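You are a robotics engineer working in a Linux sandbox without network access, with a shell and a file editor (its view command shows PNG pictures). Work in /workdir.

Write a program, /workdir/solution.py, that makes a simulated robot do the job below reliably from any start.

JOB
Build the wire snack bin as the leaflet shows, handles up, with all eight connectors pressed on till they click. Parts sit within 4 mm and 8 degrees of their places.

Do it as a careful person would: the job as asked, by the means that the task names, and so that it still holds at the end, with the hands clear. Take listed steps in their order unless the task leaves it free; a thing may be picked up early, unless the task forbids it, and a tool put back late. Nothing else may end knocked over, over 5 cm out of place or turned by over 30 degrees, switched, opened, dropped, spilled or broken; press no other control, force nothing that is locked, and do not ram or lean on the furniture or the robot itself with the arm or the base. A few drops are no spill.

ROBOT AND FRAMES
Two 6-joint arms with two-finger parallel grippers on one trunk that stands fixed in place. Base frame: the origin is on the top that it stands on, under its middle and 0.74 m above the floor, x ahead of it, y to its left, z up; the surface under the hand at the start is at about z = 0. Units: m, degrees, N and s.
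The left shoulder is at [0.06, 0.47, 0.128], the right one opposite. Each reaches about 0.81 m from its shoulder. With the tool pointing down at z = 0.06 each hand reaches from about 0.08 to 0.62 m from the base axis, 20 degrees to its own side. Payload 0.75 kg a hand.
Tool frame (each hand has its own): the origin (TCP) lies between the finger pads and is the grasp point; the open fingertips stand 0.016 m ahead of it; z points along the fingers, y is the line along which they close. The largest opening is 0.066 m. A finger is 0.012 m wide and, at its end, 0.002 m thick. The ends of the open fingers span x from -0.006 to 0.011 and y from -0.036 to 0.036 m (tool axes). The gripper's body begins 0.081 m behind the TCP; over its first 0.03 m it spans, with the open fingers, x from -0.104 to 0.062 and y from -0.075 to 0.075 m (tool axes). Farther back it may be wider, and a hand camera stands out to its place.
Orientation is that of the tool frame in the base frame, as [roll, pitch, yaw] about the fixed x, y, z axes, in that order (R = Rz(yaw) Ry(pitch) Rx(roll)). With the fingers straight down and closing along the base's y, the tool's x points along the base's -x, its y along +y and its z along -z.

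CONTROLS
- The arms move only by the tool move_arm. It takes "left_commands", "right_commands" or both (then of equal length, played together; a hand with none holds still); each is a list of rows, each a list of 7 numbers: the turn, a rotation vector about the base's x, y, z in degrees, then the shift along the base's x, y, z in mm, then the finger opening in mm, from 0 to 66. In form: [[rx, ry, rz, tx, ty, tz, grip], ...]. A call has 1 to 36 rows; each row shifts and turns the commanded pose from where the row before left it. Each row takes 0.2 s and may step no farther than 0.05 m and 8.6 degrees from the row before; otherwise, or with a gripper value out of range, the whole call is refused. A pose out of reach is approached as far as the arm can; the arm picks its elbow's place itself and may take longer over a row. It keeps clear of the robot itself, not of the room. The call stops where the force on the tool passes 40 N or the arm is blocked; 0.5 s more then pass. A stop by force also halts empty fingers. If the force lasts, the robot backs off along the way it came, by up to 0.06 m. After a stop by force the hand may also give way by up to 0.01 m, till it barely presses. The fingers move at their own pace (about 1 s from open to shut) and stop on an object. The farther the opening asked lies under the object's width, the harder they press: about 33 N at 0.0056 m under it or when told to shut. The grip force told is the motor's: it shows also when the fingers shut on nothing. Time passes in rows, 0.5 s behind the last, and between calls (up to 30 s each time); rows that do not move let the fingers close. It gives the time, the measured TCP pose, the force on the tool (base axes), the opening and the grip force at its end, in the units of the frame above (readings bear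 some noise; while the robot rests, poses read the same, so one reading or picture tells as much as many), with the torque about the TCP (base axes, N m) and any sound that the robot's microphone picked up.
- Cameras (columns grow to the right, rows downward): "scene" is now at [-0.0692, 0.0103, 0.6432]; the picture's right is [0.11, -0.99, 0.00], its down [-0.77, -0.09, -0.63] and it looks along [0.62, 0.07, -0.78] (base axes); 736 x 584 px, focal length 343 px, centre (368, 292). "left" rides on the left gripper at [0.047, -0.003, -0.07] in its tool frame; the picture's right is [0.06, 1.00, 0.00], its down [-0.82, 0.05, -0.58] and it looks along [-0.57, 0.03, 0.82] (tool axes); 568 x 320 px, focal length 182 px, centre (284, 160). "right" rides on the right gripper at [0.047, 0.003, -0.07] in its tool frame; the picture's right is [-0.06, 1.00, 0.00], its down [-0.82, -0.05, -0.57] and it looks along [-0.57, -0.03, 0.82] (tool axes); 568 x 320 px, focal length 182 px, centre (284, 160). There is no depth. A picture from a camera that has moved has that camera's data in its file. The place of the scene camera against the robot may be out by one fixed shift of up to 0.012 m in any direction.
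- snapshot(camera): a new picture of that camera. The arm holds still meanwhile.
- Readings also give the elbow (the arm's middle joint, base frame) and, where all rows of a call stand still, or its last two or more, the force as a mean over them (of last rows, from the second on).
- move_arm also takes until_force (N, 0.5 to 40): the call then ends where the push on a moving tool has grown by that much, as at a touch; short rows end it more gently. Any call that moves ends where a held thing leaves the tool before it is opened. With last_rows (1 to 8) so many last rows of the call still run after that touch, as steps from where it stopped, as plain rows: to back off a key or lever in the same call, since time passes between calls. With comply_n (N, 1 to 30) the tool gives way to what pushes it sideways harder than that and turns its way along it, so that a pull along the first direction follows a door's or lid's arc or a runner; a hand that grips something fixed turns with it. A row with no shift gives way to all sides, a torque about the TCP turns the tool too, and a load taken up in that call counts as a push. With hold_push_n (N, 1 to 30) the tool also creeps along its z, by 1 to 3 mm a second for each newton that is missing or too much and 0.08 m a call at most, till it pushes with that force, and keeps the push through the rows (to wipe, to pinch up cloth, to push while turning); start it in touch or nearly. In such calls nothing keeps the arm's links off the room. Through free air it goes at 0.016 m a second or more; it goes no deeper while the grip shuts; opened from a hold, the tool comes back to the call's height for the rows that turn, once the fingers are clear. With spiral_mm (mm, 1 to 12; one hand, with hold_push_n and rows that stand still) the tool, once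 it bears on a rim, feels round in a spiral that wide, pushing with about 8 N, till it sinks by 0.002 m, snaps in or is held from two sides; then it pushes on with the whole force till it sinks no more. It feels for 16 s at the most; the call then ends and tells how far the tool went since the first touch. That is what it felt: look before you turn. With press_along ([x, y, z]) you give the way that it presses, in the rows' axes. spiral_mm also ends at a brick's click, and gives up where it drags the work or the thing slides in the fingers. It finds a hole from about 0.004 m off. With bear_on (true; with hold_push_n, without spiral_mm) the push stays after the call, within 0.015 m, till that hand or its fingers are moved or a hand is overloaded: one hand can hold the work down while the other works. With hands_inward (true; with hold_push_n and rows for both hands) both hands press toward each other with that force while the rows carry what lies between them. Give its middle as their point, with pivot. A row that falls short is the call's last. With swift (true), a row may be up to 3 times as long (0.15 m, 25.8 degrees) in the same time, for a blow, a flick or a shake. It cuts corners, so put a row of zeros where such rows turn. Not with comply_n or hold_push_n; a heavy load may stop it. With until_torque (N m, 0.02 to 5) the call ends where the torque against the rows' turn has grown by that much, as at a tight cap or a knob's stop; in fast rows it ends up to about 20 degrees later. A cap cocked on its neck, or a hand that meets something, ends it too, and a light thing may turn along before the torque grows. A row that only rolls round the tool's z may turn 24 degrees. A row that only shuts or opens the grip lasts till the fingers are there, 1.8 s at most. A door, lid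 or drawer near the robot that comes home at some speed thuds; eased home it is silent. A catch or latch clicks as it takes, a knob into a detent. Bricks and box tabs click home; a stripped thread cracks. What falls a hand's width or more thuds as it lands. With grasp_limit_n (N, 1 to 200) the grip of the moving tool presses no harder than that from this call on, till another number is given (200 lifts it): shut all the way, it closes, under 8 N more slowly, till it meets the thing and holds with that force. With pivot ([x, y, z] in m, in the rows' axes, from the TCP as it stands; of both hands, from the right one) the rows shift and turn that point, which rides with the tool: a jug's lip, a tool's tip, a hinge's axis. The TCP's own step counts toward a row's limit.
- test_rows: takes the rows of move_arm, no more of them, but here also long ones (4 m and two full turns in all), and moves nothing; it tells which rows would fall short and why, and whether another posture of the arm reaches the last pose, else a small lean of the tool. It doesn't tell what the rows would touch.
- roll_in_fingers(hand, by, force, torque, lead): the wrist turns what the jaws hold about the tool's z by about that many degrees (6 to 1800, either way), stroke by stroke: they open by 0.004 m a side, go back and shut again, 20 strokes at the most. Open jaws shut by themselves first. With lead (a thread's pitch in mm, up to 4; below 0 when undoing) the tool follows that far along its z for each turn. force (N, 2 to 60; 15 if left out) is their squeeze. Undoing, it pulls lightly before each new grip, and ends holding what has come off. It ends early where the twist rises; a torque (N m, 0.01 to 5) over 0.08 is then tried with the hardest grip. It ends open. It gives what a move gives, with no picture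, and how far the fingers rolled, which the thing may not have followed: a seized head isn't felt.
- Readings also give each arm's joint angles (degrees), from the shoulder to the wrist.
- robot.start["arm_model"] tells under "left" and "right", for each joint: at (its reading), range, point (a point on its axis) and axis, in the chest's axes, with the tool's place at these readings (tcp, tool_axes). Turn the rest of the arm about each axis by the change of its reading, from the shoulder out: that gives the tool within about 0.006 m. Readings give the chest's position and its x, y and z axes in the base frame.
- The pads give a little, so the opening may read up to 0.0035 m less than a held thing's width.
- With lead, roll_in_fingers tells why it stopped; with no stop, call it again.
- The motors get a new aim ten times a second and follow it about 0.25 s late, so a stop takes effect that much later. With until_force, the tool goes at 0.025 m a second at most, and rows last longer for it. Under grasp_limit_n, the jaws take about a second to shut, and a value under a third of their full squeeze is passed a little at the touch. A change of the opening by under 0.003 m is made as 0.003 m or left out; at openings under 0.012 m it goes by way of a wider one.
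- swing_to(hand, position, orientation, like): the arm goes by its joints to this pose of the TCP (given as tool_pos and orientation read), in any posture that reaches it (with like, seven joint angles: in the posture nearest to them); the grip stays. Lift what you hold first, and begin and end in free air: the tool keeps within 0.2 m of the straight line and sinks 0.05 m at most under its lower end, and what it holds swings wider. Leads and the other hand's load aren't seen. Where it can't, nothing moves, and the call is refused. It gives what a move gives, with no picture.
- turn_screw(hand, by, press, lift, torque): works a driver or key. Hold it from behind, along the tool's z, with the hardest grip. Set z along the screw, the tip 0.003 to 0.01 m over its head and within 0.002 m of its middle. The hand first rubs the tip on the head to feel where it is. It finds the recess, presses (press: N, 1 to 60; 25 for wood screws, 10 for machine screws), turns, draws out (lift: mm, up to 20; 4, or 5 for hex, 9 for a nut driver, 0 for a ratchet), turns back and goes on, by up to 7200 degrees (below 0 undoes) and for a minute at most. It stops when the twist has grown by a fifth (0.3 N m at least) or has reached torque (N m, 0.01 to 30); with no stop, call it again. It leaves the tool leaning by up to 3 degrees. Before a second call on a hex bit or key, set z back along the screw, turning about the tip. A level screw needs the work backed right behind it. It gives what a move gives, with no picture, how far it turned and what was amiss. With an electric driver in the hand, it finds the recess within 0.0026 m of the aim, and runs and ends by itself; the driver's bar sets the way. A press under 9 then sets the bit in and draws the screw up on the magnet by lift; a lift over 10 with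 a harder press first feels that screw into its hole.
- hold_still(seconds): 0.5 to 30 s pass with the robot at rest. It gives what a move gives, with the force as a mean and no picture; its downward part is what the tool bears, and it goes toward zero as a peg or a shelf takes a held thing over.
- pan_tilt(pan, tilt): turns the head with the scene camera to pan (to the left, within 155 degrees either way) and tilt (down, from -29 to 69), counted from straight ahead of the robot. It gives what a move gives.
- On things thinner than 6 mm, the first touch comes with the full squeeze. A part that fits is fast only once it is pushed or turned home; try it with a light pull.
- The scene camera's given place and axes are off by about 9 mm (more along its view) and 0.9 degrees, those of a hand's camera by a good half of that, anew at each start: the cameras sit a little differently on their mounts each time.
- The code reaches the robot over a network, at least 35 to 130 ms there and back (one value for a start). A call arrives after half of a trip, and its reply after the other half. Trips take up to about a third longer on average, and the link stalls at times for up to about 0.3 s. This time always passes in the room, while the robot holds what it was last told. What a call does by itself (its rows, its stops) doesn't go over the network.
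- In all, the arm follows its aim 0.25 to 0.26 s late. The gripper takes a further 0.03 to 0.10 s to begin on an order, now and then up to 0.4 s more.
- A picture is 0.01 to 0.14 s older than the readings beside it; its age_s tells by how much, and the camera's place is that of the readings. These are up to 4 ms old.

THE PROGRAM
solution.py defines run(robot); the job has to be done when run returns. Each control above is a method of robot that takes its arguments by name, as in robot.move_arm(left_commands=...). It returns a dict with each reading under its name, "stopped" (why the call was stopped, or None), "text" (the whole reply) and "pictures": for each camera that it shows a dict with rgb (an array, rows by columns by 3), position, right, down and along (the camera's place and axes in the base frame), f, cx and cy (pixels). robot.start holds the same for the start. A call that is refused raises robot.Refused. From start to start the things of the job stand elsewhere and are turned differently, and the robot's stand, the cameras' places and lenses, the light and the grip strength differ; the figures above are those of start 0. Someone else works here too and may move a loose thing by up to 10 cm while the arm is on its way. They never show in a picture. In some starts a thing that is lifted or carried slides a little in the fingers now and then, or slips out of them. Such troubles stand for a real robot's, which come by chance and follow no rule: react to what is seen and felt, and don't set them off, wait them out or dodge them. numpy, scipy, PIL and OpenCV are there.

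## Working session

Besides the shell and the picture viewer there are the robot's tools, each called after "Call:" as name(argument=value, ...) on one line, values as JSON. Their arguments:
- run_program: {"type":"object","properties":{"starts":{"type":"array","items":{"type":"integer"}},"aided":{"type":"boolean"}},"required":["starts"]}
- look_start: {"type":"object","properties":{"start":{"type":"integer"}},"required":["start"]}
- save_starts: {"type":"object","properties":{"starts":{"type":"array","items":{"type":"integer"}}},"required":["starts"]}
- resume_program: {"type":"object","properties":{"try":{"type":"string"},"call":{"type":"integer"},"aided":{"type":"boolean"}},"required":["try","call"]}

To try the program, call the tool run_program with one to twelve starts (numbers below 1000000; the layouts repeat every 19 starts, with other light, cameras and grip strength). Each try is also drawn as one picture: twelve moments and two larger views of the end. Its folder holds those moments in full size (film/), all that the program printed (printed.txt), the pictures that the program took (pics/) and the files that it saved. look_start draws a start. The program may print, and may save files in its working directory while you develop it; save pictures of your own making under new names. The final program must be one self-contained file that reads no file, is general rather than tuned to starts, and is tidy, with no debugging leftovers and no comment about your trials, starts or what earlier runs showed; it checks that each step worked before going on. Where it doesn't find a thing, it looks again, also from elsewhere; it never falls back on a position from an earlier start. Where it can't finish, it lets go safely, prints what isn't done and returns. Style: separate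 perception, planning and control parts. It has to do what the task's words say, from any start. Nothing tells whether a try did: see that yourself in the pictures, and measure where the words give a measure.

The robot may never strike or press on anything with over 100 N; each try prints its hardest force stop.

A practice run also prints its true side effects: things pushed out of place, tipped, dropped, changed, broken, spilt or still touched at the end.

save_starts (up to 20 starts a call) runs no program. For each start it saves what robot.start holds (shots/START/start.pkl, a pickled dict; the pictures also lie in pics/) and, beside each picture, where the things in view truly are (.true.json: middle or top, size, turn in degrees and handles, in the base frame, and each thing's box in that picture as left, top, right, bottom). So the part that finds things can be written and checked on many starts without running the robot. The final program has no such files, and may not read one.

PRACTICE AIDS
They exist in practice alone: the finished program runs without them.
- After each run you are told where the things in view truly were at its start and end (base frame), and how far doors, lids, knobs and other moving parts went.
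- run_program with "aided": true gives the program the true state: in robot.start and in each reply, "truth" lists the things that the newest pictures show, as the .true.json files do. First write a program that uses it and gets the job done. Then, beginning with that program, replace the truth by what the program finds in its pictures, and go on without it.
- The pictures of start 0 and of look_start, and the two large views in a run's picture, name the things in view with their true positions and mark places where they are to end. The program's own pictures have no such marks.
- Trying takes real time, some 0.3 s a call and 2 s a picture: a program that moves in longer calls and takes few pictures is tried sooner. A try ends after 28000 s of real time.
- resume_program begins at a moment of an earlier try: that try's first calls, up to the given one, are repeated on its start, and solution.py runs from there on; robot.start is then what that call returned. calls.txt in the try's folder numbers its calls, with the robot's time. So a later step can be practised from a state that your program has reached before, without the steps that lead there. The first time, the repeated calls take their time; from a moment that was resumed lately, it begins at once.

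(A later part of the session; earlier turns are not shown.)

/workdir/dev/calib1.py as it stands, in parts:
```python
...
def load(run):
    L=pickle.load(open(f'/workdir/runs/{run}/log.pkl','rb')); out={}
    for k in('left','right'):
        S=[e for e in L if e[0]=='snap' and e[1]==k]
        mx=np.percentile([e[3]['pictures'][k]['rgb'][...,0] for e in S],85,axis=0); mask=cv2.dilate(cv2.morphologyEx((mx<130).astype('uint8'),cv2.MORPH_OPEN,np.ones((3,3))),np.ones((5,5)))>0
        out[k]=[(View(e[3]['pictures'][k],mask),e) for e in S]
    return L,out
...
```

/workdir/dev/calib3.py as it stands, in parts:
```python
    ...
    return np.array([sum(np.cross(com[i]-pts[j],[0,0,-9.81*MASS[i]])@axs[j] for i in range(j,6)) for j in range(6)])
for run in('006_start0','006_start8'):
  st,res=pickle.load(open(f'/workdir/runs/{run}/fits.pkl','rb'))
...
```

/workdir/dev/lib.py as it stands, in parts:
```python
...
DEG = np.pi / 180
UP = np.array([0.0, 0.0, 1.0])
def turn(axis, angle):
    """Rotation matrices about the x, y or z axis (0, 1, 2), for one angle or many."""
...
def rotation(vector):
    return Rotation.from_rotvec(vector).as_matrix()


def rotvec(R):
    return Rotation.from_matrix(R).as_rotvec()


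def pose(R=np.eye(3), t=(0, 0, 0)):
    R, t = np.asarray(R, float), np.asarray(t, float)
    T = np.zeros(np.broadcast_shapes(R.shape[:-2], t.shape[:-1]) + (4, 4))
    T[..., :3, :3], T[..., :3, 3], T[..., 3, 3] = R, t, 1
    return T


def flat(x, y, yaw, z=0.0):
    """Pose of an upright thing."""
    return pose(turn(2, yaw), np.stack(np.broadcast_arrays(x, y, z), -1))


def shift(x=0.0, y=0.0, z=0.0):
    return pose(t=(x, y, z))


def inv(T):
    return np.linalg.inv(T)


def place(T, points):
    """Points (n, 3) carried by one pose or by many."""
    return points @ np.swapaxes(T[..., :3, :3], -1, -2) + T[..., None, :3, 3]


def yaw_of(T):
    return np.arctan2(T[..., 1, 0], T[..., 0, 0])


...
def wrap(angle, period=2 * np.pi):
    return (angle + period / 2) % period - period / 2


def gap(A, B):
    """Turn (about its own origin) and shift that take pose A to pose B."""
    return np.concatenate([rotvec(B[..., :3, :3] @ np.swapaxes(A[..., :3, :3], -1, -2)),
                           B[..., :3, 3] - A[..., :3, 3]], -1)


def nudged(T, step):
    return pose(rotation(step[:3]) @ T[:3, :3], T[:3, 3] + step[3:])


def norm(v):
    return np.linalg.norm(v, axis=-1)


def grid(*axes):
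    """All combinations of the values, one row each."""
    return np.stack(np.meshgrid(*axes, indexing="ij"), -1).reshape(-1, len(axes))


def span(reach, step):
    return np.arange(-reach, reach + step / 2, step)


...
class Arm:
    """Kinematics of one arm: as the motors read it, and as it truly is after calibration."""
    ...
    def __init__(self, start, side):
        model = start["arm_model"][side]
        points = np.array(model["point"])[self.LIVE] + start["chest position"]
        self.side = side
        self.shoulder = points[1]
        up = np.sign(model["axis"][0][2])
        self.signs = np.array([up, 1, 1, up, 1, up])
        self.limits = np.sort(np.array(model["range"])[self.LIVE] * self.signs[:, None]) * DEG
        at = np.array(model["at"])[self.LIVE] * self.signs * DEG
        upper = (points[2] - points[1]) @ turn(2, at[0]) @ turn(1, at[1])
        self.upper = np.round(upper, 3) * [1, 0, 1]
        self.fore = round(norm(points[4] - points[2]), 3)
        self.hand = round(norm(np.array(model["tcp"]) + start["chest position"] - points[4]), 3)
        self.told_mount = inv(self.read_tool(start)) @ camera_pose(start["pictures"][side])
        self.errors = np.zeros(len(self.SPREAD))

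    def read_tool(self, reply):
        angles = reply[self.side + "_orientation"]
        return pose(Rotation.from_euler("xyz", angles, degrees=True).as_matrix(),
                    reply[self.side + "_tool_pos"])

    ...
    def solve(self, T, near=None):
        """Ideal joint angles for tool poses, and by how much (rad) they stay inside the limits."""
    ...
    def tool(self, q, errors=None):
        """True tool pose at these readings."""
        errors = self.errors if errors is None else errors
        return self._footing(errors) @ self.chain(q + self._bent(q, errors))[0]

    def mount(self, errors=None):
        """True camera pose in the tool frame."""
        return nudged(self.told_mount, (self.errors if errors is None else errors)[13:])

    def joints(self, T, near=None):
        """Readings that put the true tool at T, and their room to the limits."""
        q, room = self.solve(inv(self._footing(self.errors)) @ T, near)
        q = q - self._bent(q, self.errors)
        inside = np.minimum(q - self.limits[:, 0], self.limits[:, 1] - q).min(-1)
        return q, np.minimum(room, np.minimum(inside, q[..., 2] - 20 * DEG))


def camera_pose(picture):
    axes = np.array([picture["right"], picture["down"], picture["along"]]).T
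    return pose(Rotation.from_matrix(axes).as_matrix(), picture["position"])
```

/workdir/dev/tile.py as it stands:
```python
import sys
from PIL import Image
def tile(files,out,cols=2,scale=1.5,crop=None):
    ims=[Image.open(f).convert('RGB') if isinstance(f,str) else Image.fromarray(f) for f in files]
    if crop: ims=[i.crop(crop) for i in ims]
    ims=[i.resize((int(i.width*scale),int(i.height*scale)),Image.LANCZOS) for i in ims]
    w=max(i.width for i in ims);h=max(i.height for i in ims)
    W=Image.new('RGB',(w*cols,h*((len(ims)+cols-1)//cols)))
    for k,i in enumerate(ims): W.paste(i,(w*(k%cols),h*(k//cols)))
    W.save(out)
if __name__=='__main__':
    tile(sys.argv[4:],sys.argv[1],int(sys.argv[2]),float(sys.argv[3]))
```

View /tmp/a.png

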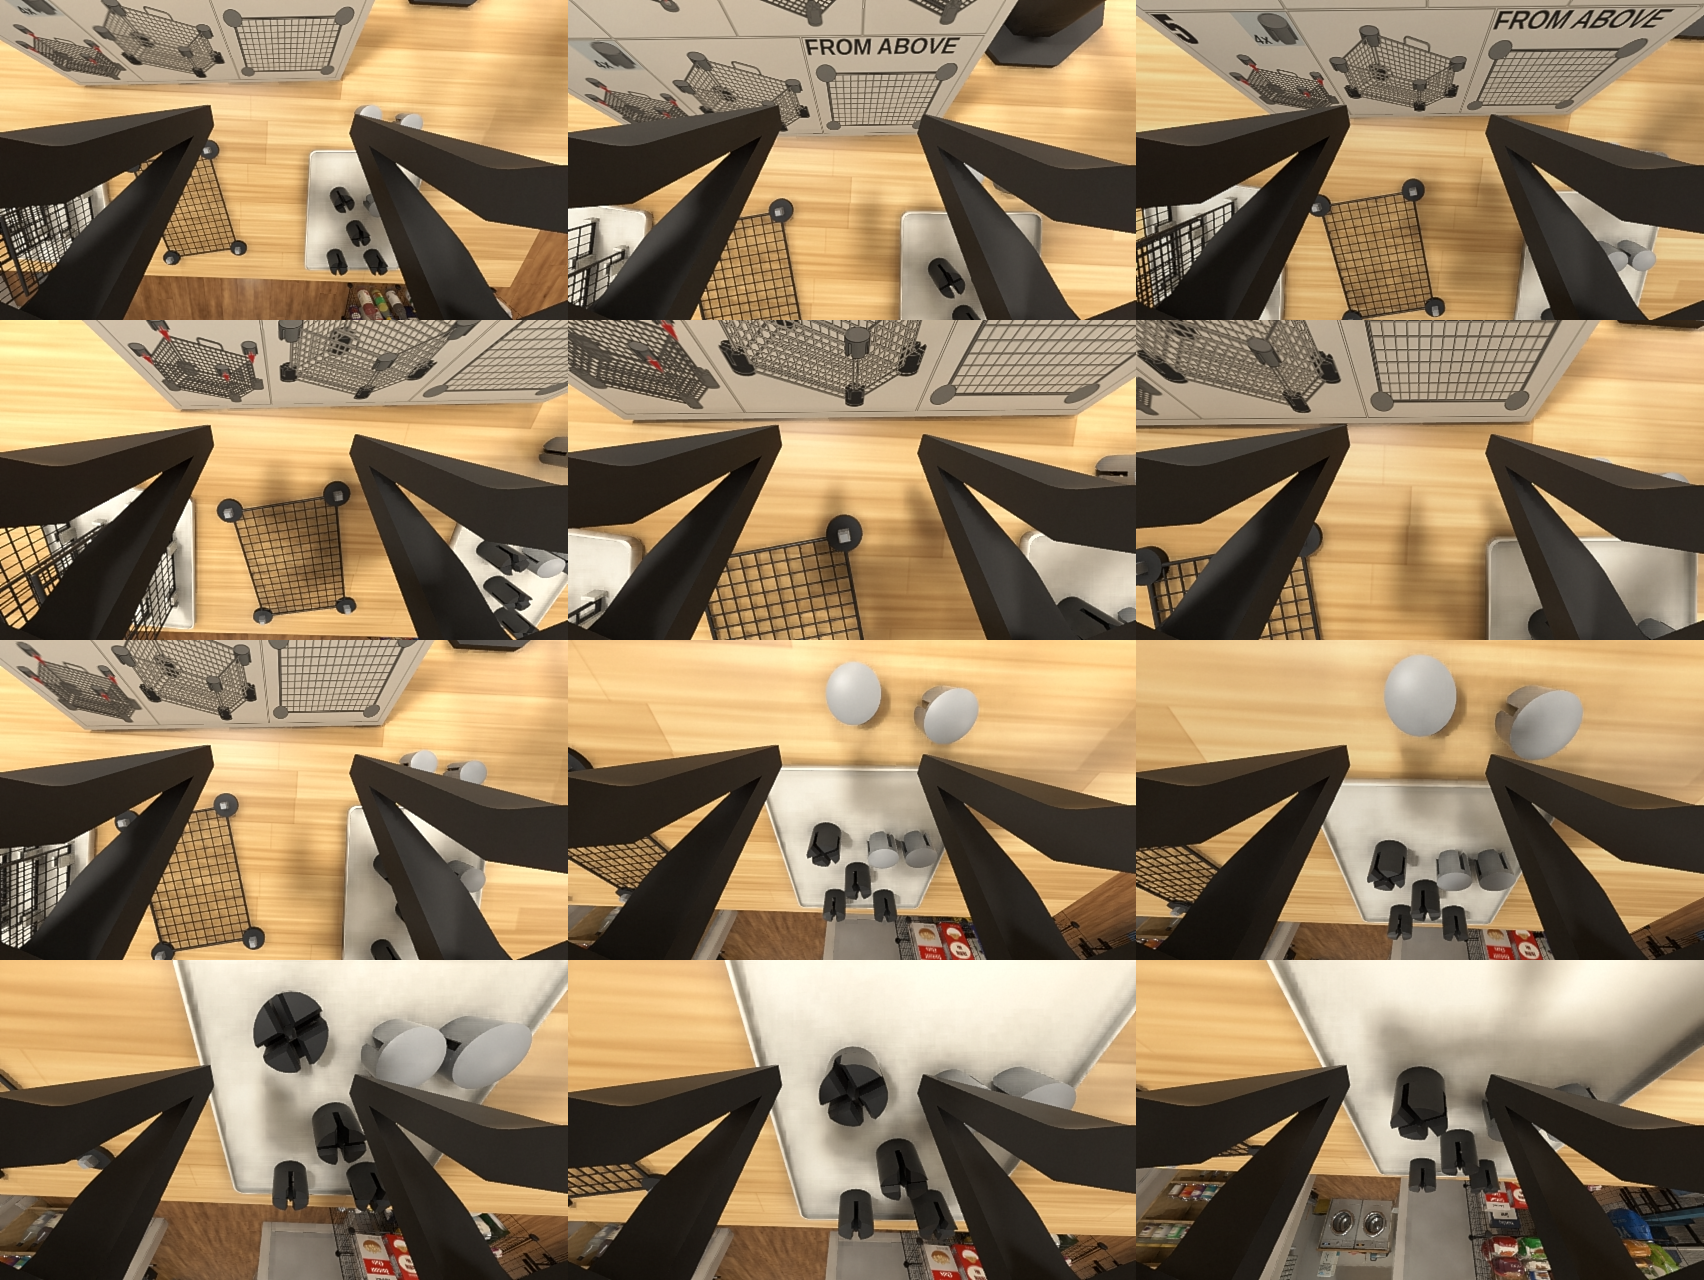

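View /tmp/b.png

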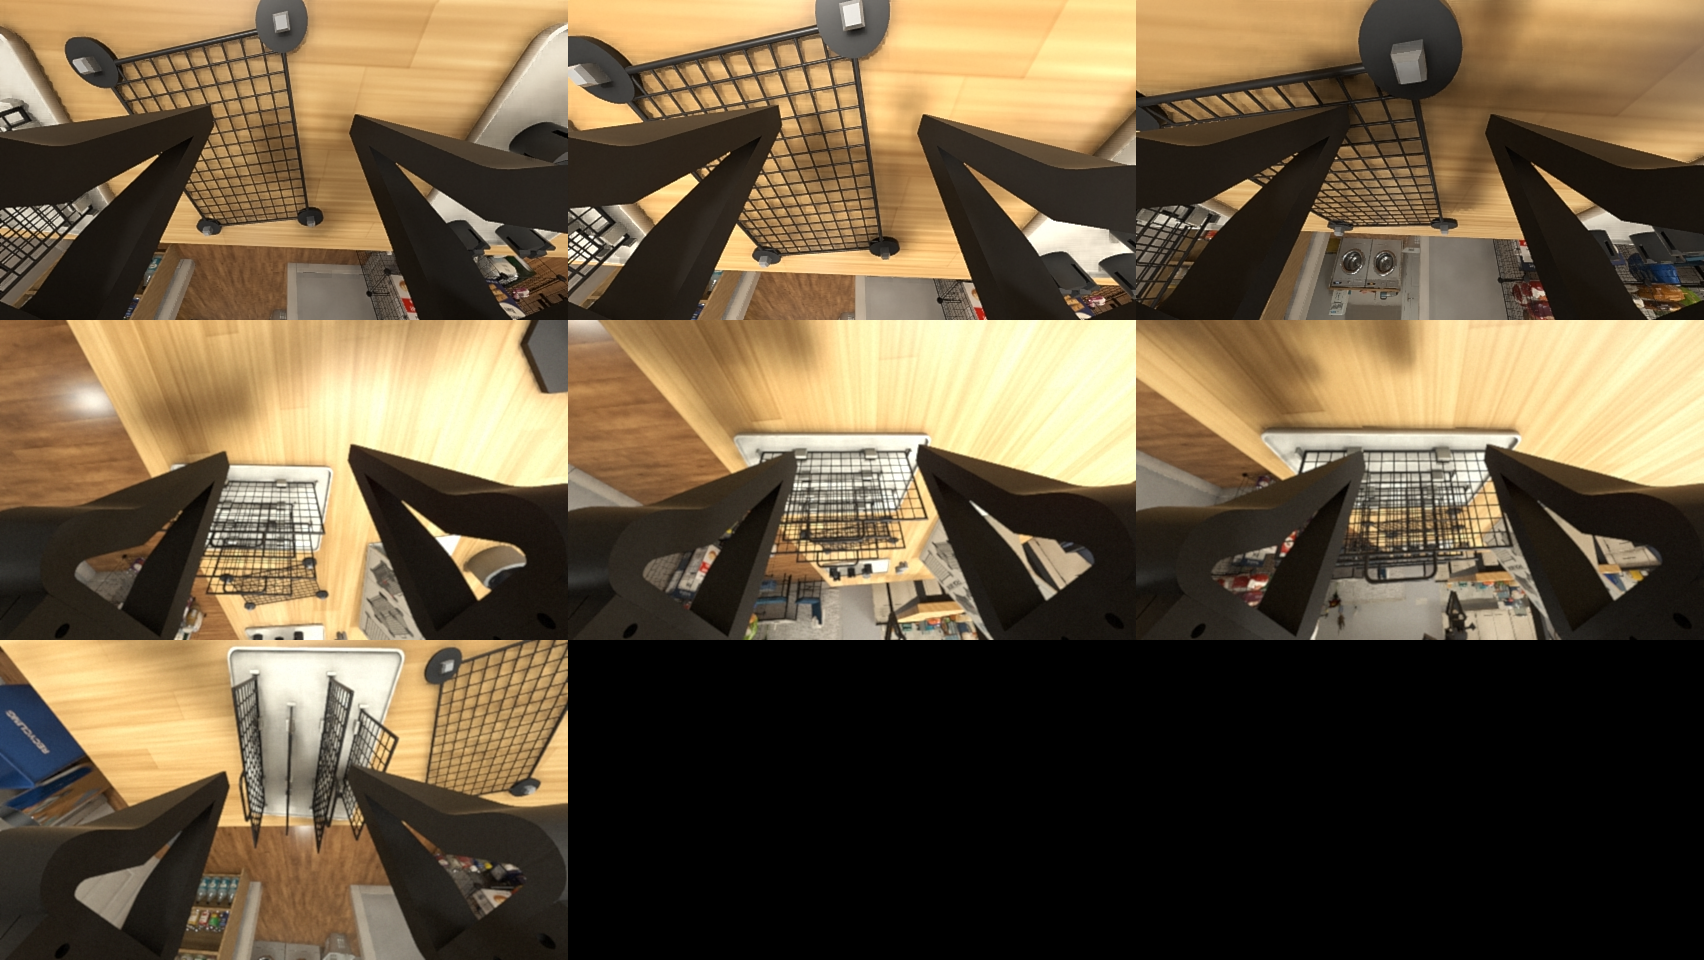

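```bash
cd /workdir; cat > dev/build.sh <<'E'
#!/bin/bash
# build.sh            -> final solution.py
# build.sh dev/x.py   -> solution.py with the dev wrapper and an experiment
cd /workdir
python - "$@" <<'P'
import sys,glob
parts=[open(f).read().strip('\n') for f in sorted(glob.glob('src/*.py'))]
lib='\n\n\n'.join(parts)+'\n'
open('dev/lib.py','w').write(lib)
if sys.argv[1:]==['lib']: sys.exit()
if sys.argv[1:]: lib+='\n\n'+'\n\n'.join(open(f).read() for f in sys.argv[1:]+['dev/wrap.py'])
open('solution.py','w').write(lib)
P
E
chmod +x dev/build.sh; dev/build.sh lib
cat > /tmp/t.py <<'E'
import sys; sys.path.insert(0,'/workdir/dev')
from lib import *
import pickle,json
np.set_printoptions(precision=2,suppress=True,linewidth=200)
for k in('left','right'):
    M=[]
    for n in range(19):
        s=pickle.load(open(f'shots/{n}/start.pkl','rb')); a=Arm(s,k); M.append(np.r_[rotvec(a.told_mount[:3,:3])/DEG,a.told_mount[:3,3]*1000,s['pictures'][k]['f'],a.upper*1000,a.fore*1000,a.hand*1000,a.shoulder*1000])
    print(np.mean(M,0),'\n',np.std(M,0))
def box(t,m=0): return flat(*t['centre'][:2],t['yaw']*DEG),np.array(t['size'][:2])/2
C=np.array([[.11,-.075,0],[.11,.075,0],[-.11,.075,0],[-.11,-.075,0]])
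edge=np.vstack([np.linspace(C[i],C[(i+1)%4],8) for i in range(4)])
for n in range(19):
    th=json.load(open(f'shots/{n}/pics/000_scene.true.json'))['things']
    G=grid(np.arange(.36,.6,.01),np.arange(-.1,.35,.01),np.arange(0,180,5)*DEG); T=flat(*G.T); P=place(T,edge); ok=np.ones(len(G),bool)
    for t in th:
        if 'floor' in t['name'] or 'wire panel' in t['name'] or 'foot' in t['name']: continue
        B,h=box(t); L=(P-B[:3,3])@B[:3,:3]; ok&=norm(np.maximum(abs(L[...,:2])-h,0)).min(1)>.018+.012
    d=norm(place(T,C)[...,:2]-[.06,.47]).max(1)+10*~ok; k=d.argmin()
    f=[t for t in th if 'floor' in t['name']]
    print(n,G[k,:2],round(G[k,2]/DEG),'far corner %.3f'%d[k],'floor',f and (f[0]['centre'][:2],f[0]['yaw']))
E
python /tmp/t.py
```

```text
[-28.12 -26.46  83.61  47.31  -2.85 -70.9  182.4   59.89   0.   300.   300.   200.    59.99 469.97 127.98] 
 [0.07 0.07 0.06 0.43 0.51 0.25 0.   0.31 0.   0.   0.   0.   0.09 0.12 0.12]
[ -26.91  -28.54   90.21   47.34    2.76  -70.24  182.4    59.84    0.    300.    300.    200.     59.99 -470.03  127.98] 
 [0.07 0.07 0.05 0.79 0.79 0.13 0.   0.36 0.   0.   0.   0.   0.09 0.12 0.12]
0 [0.39 0.15] 95 far corner 0.592 floor ([0.518, 0.068], -168.0)
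1 [0.41 0.17] 85 far corner 0.588 floor ([0.505, 0.113], 126.0)
2 [0.4  0.14] 90 far corner 0.605 floor ([0.483, 0.066], 174.0)
3 [0.45 0.23] 95 far corner 0.585 floor ([0.534, 0.12], -8.0)
4 [0.36 0.17] 135 far corner 0.540 floor ([0.55, 0.001], -106.0)
5 [0.38 0.13] 90 far corner 0.599 floor ([0.497, 0.131], 19.0)
6 [0.36 0.18] 145 far corner 0.541 floor ([0.518, 0.073], 98.0)
7 [0.41 0.19] 90 far corner 0.577 floor ([0.51, 0.154], -34.0)
8 [0.42 0.13] 85 far corner 0.624 floor ([0.493, 0.085], 148.0)
9 [0.43 0.2 ] 5 far corner 0.590 floor ([0.482, 0.136], -27.0)
10 [0.46 0.04] 75 far corner 0.711 floor ([0.608, -0.029], 96.0)
11 [0.42 0.18] 0 far corner 0.595 floor ([0.483, 0.139], 10.0)
12 [0.41 0.14] 90 far corner 0.612 floor ([0.531, 0.077], -104.0)
13 [0.37 0.16] 95 far corner 0.571 floor ([0.495, 0.082], -153.0)
14 [0.39 0.14] 90 far corner 0.598 floor ([0.48, 0.111], 76.0)
15 [0.39 0.13] 85 far corner 0.603 floor ([0.489, 0.092], 124.0)
16 [0.39 0.18] 85 far corner 0.567 floor ([0.485, 0.128], -158.0)
17 [0.42 0.17] 80 far corner 0.591 floor ([0.489, 0.073], 65.0)
18 [0.42 0.17] 175 far corner 0.602 floor ([0.523, 0.146], 9.0)
```

```bash
cd /workdir; python - <<'E'
import re
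s=open('src/20_arm.py').read()
s=s.replace("self.upper = np.round(upper, 3) * [1, 0, 1]","self.upper = np.round(upper, 2) * [1, 0, 1]")
s=s.replace("self.fore = round(norm(points[4] - points[2]), 3)","self.fore = round(norm(points[4] - points[2]), 2)")
s=s.replace("""- points[4]), 3)
        self.told_mount = inv(self.read_tool(start)) @ camera_pose(start["pictures"][side])
""","""- points[4]), 2)
        self.told_mount = inv(self.read_tool(start)) @ camera_pose(start["pictures"][side])
        self.mount_count = 1
""")
s=s.replace('''    def joints(self, T, near=None):''','''    def note_mount(self, tool, camera):
        """Averages the noise out of the told place of the camera on the hand."""
        self.mount_count += 1
        self.told_mount = nudged(self.told_mount,
                                 gap(self.told_mount, inv(tool) @ camera) / self.mount_count)

    def camera(self, told, errors=None):
        """True camera pose for the one that is told with a picture."""
        return self.tool(self.solve(told @ inv(self.told_mount))[0], errors) @ self.mount(errors)

    def joints(self, T, near=None):''')
s=s.replace('''def camera_pose(picture):''','''class Mast:
    """The scene camera, whose told pose is off by a fixed turn and shift."""

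    SPREAD = np.r_[[0.7 * DEG] * 3, [0.008] * 3]

    def __init__(self):
        self.errors = np.zeros(6)

    def camera(self, told, errors=None):
        return nudged(told, self.errors if errors is None else errors)


def camera_pose(picture):''')
open('src/20_arm.py','w').write(s)
s=open('src/10_geometry.py').read()
s=s.replace("return pose(rotation(step[:3]) @ T[:3, :3], T[:3, 3] + step[3:])","return pose(rotation(step[..., :3]) @ T[..., :3, :3], T[..., :3, 3] + step[..., 3:])")
open('src/10_geometry.py','w').write(s)
E
cat > src/30_vision.py <<'E'
# ---------------------------------------------------------------------------
# Perception: laying line models of known parts over pictures
# ---------------------------------------------------------------------------

DARK_EDGE, ANY_EDGE = 0.0, -1.0  # a mark is one of these, or a dark wire of a given radius


class View:
    """One picture, the true pose of its camera, and the pixels that the own hand hides."""

    def __init__(self, picture, camera):
        self.rgb = picture["rgb"].astype(np.float32)
        self.grey = self.rgb @ np.float32([0.5, 0.4, 0.1])
        self.focal = picture["f"]
        self.centre = np.array([picture["cx"], picture["cy"]]) - 0.5
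        self.told = camera_pose(picture)
        self.camera = camera
        self.hidden = np.zeros(self.grey.shape, bool)

    @property
    def eye(self):
        return self.camera[:3, 3]

    def project(self, points):
        local = (points - self.eye) @ self.camera[:3, :3]
        depth = np.maximum(local[..., 2], 1e-3)
        return self.centre + self.focal * local[..., :2] / depth[..., None], depth

    def ray(self, pixels):
        flat_part = (np.asarray(pixels, float) - self.centre) / self.focal
        return np.insert(flat_part, 2, 1.0, axis=-1) @ self.camera[:3, :3].T

    def at_height(self, pixels, z):
        ray = self.ray(pixels)
        return self.eye + ray * ((z - self.eye[2]) / ray[..., 2])[..., None]

    def shows(self, pixels):
        rows, columns = self.hidden.shape
        u, v = np.moveaxis(np.rint(np.clip(pixels, -1, 1e4)).astype(int), -1, 0)
        inside = (u >= 2) & (u < columns - 2) & (v >= 2) & (v < rows - 2)
        return inside & ~self.hidden[np.clip(v, 0, rows - 1), np.clip(u, 0, columns - 1)]


def sample(image, pixels):
    """Image values at an array of pixel positions of any shape."""
    spots = np.asarray(pixels, np.float32).reshape(-1, 2)
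    padded = np.pad(spots, ((0, -len(spots) % 1024), (0, 0))).reshape(-1, 1024, 2)
    values = cv2.remap(image, padded, None, cv2.INTER_LINEAR, borderMode=cv2.BORDER_REPLICATE)
    values = values.reshape((-1,) + image.shape[2:])[:len(spots)]
    return values.reshape(pixels.shape[:-1] + image.shape[2:])


def marks(points, along, outward, kind):
    """Rows of a line model: point, direction of the line, its outer side, kind of mark."""
    points = np.asarray(points, float).reshape(-1, 3)
    return np.c_[points, np.broadcast_to(along, points.shape),
                 np.broadcast_to(outward, points.shape), np.full(len(points), kind)]


def line(a, b, kind, outward=(0, 0, 0), step=0.005):
    a, b = np.array(a, float), np.array(b, float)
    count = max(2, int(norm(b - a) / step))
    return marks(a + np.outer((np.arange(count) + 0.5) / count, b - a), (b - a) / norm(b - a),
                 outward, kind)


def spokes(count):
    angles = np.arange(count) * 2 * np.pi / count
    return np.c_[np.cos(angles), np.sin(angles), np.zeros(count)]


def rim(eye, centre, radius, height, kind, count=40):
    """The round parts of the outline of an upright cylinder, seen from above."""
    out = spokes(count)
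    points = centre + radius * out
    points[((eye - points) * out).sum(1) < 0, 2] += height
    return marks(points, np.cross(UP, out), out, kind)


def carried(T, model):
    R = T[:3, :3].T
    return np.c_[place(T, model[:, :3]), model[:, 3:6] @ R, model[:, 6:9] @ R, model[:, 9]]


def follow_marks(view, model, reach):
    """Seeks each mark across its line: that direction, the pixel found, weight, in sight."""
    pixels, depth = view.project(model[:, :3])
    along = view.project(model[:, :3] + 1e-4 * model[:, 3:6])[0] - pixels
    along /= norm(along)[:, None] + 1e-12
    across = along[:, ::-1] * [-1, 1]
    outward = view.project(model[:, :3] + 1e-4 * model[:, 6:9])[0] - pixels
    across[(outward * across).sum(1) < 0] *= -1
    offsets = span(reach, 0.5)
    track = pixels[:, None] + offsets[:, None] * across[:, None]

    def beside(image, rows, distance):
        spots = track[rows] + (np.reshape(distance, (-1, 1)) * across[rows])[:, None]
        return sum(sample(image, spots + k * along[rows, None]) for k in (-1, 0, 1)) / 3

    response = np.zeros(track.shape[:2])
    rows = model[:, 9] > 0
    if rows.any():
        half = np.maximum(model[rows, 9] * view.focal / depth[rows], 0.5)
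        a, b = beside(view.grey, rows, -half - 1.2), beside(view.grey, rows, half + 1.2)
        core = (beside(view.grey, rows, -0.6 * half) + beside(view.grey, rows, 0.6 * half)) / 2
        response[rows] = ((a + b) / 2 - core - 0.25 * abs(a - b)) / ((a + b) / 2 + 10)
    rows = model[:, 9] == DARK_EDGE
    if rows.any():
        a, b = beside(view.grey, rows, -0.8), beside(view.grey, rows, 0.8)
        response[rows] = (b - a) / (b.max(1, keepdims=True) + 10)
    rows = model[:, 9] == ANY_EDGE
    if rows.any():
        a, b = beside(view.rgb, rows, -0.8), beside(view.rgb, rows, 0.8)
        response[rows] = norm(b - a) / (np.maximum(a, b).max((1, 2))[:, None] + 10)
    best = np.argmax((response * np.exp(-0.25 * (offsets / reach) ** 2))[:, 1:-1], 1) + 1
    a, b, c = (response[np.arange(len(model)), best + k] for k in (-1, 0, 1))
    offset = offsets[best] + np.clip(0.25 * (a - c) / np.minimum(a - 2 * b + c, -1e-6), -0.5, 0.5)
    found = pixels + offset[:, None] * across
    seen = view.shows(pixels) & view.shows(found) & (depth > 0.015)
    return across, found, np.clip((b - 0.04) / 0.15, 0, 1) * (b >= a) * (b >= c) * seen, seen


def leeway(turns, shifts, axes=np.eye(3)):
    """Information matrix of a pose that may be off by so many degrees and mm along the axes."""
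    blocks = np.kron(np.eye(2), axes)
    spread = np.r_[np.ones(3) * turns * DEG, np.ones(3) * shifts / 1000]
    return blocks @ np.diag(spread ** -2.0) @ blocks.T


@dataclass
class Match:
    pose: np.ndarray
    information: np.ndarray
    count: int  # marks that lie on their lines in the pictures
    share: float  # of the marks in sight


def match(views, shape, guess, prior, reaches, start=None, noise=0.4):
    """Refines the pose of a shape (a function from the eye's place to a line model)."""
    T = guess if start is None else start
    for reach in reaches:
        found = []
        for view in views:
            model = shape((view.eye - T[:3, 3]) @ T[:3, :3])
            found.append((view, model[:, :3], *follow_marks(view, carried(T, model), reach)))
        for tolerance in np.array([0.3, 0.15, 0.15]) * reach:
            information, pull, count = prior.copy(), -prior @ gap(guess, T), 0
            for view, points, across, pixels, weight, _ in found:
                arms = points @ T[:3, :3].T
                now, depth = view.project(arms + T[:3, 3])
                miss = ((pixels - now) * across).sum(1)
                slope = np.c_[across * view.focal, -(across * (now - view.centre)).sum(1)]
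                slope = slope / depth[:, None] @ view.camera[:3, :3].T
                slope = np.c_[np.cross(arms, slope), slope]
                trust = weight / (1 + (miss / tolerance) ** 2) / noise ** 2
                information += (slope * trust[:, None]).T @ slope
                pull += slope.T @ (trust * miss)
                count += int(((weight > 0.15) & (abs(miss) < 0.7)).sum())
            T = nudged(T, np.linalg.solve(information, pull))
    return Match(T, information, count, count / max(sum(f[-1].sum() for f in found), 1))
E
cat > src/00_head.py <<'E'
"""Builds the wire snack bin."""

from dataclasses import dataclass

import cv2
import numpy as np
from scipy.optimize import least_squares
from scipy.spatial.transform import Rotation
E
cat > src/34_floor.py <<'E'
def floor_shape(eye, mesh=True):
    """Line model of the floor panel: four discs, the frame and, if asked, the mesh."""
    model = []
    for stud in STUDS:
        disc = rim(eye, stud, RADIUS, DISC_HEIGHT, DARK_EDGE)
        model.append(disc[(abs(disc[:, :2]) > abs(stud[:2]) + 0.002).any(1)])
    for s in (-1, 1):
        model.append(line([-0.088, s * 0.07265, 0.0018], [0.088, s * 0.07265, 0.0018], WIRE))
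        model.append(line([s * 0.10775, -0.053, 0.0018], [s * 0.10775, 0.053, 0.0018], WIRE))
    if mesh:
        pitch = np.array([0.0144, 0.0146, 1])
        model.append(marks(grid(span(6.5, 1), span(4.5, 1), 0.0023) * pitch, (0, 1, 0), 0, 0.0007))
        model.append(marks(grid(span(7, 1), span(4, 1), 0.0023) * pitch, (1, 0, 0), 0, 0.0007))
    model = np.vstack(model)
    return model[norm(abs(model[:, :2]) - STUDS[0, :2]) > RADIUS - 0.0005]


def darkness(view, size):
    """How much darker than its surroundings each pixel is, for things up to `size` px wide."""
    red = cv2.GaussianBlur(view.rgb[..., 0], (0, 0), 0.7)
    around = cv2.morphologyEx(red, cv2.MORPH_CLOSE, np.ones((size, size)))
    return (around - red) / (around + 20)


def plan_view(view, image, centre, reach, z, cell):
    """The image as laid on a level plane (rows along x), and where it is in sight."""
    steps = span(reach, cell)
    points = grid(centre[0] + steps, centre[1] + steps, z).reshape(len(steps), len(steps), 3)
    pixels, depth = view.project(points)
    return sample(image, pixels), view.shows(pixels) & (depth > 0.01), points


def seek_floor(view, centre, reach, yaws):
    """Rough poses of the floor panel within `reach` of a point, the likeliest first."""
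    cell, half = 0.003, 0.165
    image, seen, points = plan_view(view, view.rgb[..., 0], centre, reach + half, 0.002, cell)
    image = np.where(seen, image, 0)
    around = cv2.morphologyEx(image, cv2.MORPH_CLOSE, np.ones((19, 19)))
    dark = np.minimum((around - image) / (around + 20), 0.5)
    dark = cv2.GaussianBlur(np.where(seen, dark, 0).astype(np.float32), (0, 0), 0.8)
    steps = span(half, cell)
    found = []
    for yaw in yaws:
        local = abs(grid(steps, steps) @ turn(2, yaw)[:2, :2]).reshape(len(steps), len(steps), 2)
        to_disc = norm(local - STUDS[0, :2]) - RADIUS
        to_frame = (local - STUDS[0, :2]).max(-1)
        outside = np.minimum(to_disc, to_frame)
        inner = 1.0 * (to_disc < 0) + 1.0 * (abs(to_frame + 0.002) < 0.003) + 0.1 * (to_frame < 0)
        outer = 1.0 * ((outside > 0.003) & (outside < 0.012))
        pattern = inner / inner.sum() - 1.3 * outer / outer.sum()
        score = cv2.matchTemplate(dark, pattern.astype(np.float32), cv2.TM_CCORR)
        i, j = np.unravel_index(score.argmax(), score.shape)
        found.append((score[i, j], *points[i + len(steps) // 2, j + len(steps) // 2, :2], yaw))
    return [flat(*row[1:]) for row in sorted(found, reverse=True)]


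def match_floor(view, guess, prior, rough=True):
    """The floor panel's pose in one picture, or None where the guess does not lead to it."""
    start = guess
    if rough:
        start = match([view], lambda eye: floor_shape(eye, False), guess, prior, (12, 8, 5, 3)).pose
    found = match([view], floor_shape, guess, prior, (2, 2, 1.5), start)
    return found if found.count > 120 and found.share > 0.6 else None
E
cat > src/25_parts.py <<'E'
# ---------------------------------------------------------------------------
# The kit (each part's frame lies in the middle of its underside)
# ---------------------------------------------------------------------------

STUDS = np.array([[0.11, 0.075, 0], [-0.11, 0.075, 0], [-0.11, -0.075, 0], [0.11, -0.075, 0]])
RADIUS = 0.018  # of the connectors and of the discs under the studs
DISC_HEIGHT = 0.004
WIRE = 0.002  # radius of the panels' frames
E
cat > dev/util.py <<'E'
import sys,json,pickle,glob,time; sys.path.insert(0,'/workdir/dev')
from lib import *
from tile import tile
np.set_printoptions(precision=2,suppress=True,linewidth=200)
def pic(path):
    d=json.load(open(path[:-4]+'.json')); d['rgb']=cv2.imread(path)[...,::-1].copy(); return d
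def draw(v,pts,s=2,img=None,col=(0,255,0),r=6):
    if img is None: img=cv2.resize(v.rgb.astype('uint8'),None,fx=s,fy=s,interpolation=cv2.INTER_CUBIC)
    uv,z=v.project(np.asarray(pts)[:,:3])
    for u in (uv[z>0.01]+.5)*s-.5:
        if abs(u).max()<1e4: cv2.circle(img,(int(round(u[0]*8)),int(round(u[1]*8))),r,col,-1,cv2.LINE_AA,3)
    return img
def shp(v,shape,T): return carried(T,shape((v.eye-T[:3,3])@T[:3,:3]))
def things(n): return json.load(open(f'/workdir/shots/{n}/pics/000_scene.true.json'))['things']
def g6(A,B): return gap(A,B)/np.r_[[DEG]*3,[.001]*3]
E
dev/build.sh lib; cat runs/002_start0/pics/003_left.json; cat > /tmp/t.py <<'E'
import sys; sys.path.insert(0,'/workdir/dev')
from util import *
import calib1
for n in range(19):
    p=pickle.load(open(f'shots/{n}/start.pkl','rb'))['pictures']['scene']; v=View(p,camera_pose(p)); t0=time.time()
    tr=[t for t in things(n) if 'floor' in t['name']][0]; T=flat(*tr['centre'][:2],tr['yaw']*DEG)
    G=seek_floor(v,(.52,.07),.24,np.arange(0,180,4)*DEG); m=match([v],lambda e:floor_shape(e,False),G[0],leeway(1,10),(4,3,2,2))
    print(n,(m.pose[:3,3]-T[:3,3])*1000,round(wrap(yaw_of(m.pose)-yaw_of(T),np.pi)/DEG,1),m.count,round(m.share,2),round(time.time()-t0,2))
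for run in('006_start8','006_start0'):
  L,D=calib1.load(run)
  for k in D:
    out=[];t0=time.time()
    for v0,e in D[k]:
        p=e[3]['pictures'][k]; v=View(p,camera_pose(p)); v.hidden=v0.mask
        tr=[t for t in e[3]['truth'] if 'floor' in t['name']]
        if not tr: continue
        T=flat(*tr[0]['centre'][:2],tr[0]['yaw']*DEG)
        G=seek_floor(v,T[:2,3],.05,yaw_of(T)+span(8,2)*DEG); m=match_floor(v,G[0],leeway(4,20))
        out.append(m and (m.count,round(m.share,2)))
    print(run,k,[o and (o[0],float(o[1])) for o in out],time.time()-t0)
E
python /tmp/t.py
```

```text
{"position": [0.3067, 0.2487, 0.3325], "right": [-0.0576, 0.9981, 0.0214], "down": [0.9604, 0.0496, 0.2741], "along": [0.2725, 0.0363, -0.9615], "f": 182.4, "cx": 284.0, "cy": 160.0, "age_s": 0.052}0 [-5.918  8.961  4.24 ] 0.9 221 0.97 0.16
1 [  0.765 -12.87    1.378] -0.4 187 0.82 0.15
2 [-19.366   2.838  -1.301] 0.5 142 0.62 0.15
3 [7.256 2.45  2.101] -0.2 182 0.8 0.13
4 [ -5.472 -11.001 -14.705] 0.2 226 0.99 0.15
5 [19.959  2.539  0.375] -1.0 178 0.78 0.14
6 [-1.98   7.161 10.802] 0.7 222 0.97 0.18
7 [ -3.413 -18.609  -9.007] -0.7 224 0.98 0.16
8 [ 7.576  9.728 -3.422] 1.4 224 0.98 0.14
9 [ 3.061 18.037  3.349] 0.3 176 0.77 0.12
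10 [ 18.231  15.854 -12.28 ] 0.7 223 0.98 0.16
11 [  1.801   6.56  -14.969] -0.0 225 0.99 0.16
12 [-16.356 -18.972  -0.63 ] 0.0 169 0.74 0.16
13 [-0.086  4.98   4.706] 0.2 185 0.81 0.17
14 [-2.623 -8.019  2.454] 0.5 224 0.98 0.18
15 [ 9.851 -0.92  -3.55 ] 0.2 170 0.75 0.17
16 [21.748  7.618 -5.428] -0.5 221 0.97 0.16
17 [-7.144  0.923  2.437] 0.4 214 0.94 0.1
18 [ 7.984 -8.539 -2.47 ] 0.3 171 0.75 0.1
006_start8 left [(413, 0.93), (369, 0.92), (447, 0.91), (434, 0.89), (331, 0.9), (411, 0.9), (413, 0.92), (332, 0.92), (409, 0.86), (412, 0.9), (438, 0.92), (404, 0.93), (396, 0.9), (410, 0.93), (361, 0.9), (416, 0.85), (296, 0.91), (456, 0.94), (309, 0.92), (388, 0.93), (354, 0.9), (459, 0.91)] 0.954136848449707
006_start8 right [(387, 0.93), None, (446, 0.98), (462, 0.96), (490, 0.97), None, (415, 0.97), (441, 0.96), (469, 0.96), (484, 0.96), (468, 0.94), (378, 0.97), (475, 0.94), (474, 0.96), None, (379, 0.97), (392, 0.93), (385, 0.96), (395, 0.97), (462, 0.97), (458, 0.95), (470, 0.97)] 1.0292041301727295
006_start0 left [(439, 0.94), (356, 0.91), (474, 0.94), (476, 0.95), (389, 0.91), (406, 0.95), (320, 0.91), (465, 0.92), (403, 0.94), (466, 0.95), (412, 0.92), (375, 0.9), (392, 0.93), (465, 0.92), (344, 0.91), (395, 0.9), (256, 0.9), (409, 0.97), (418, 0.93), None, (281, 0.92), (404, 0.95)] 1.111746072769165
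006_start0 right [(388, 0.77), (374, 0.91), (291, 0.9), (404, 0.88), (358, 0.83), (423, 0.93), (312, 0.88), (400, 0.82), (454, 0.94), (386, 0.77), (351, 0.81), None, (352, 0.89), (348, 0.86), (379, 0.75), (389, 0.93), (381, 0.87), (325, 0.92), (407, 0.93), (348, 0.82), (362, 0.9), (381, 0.85)] 1.1720216274261475
```

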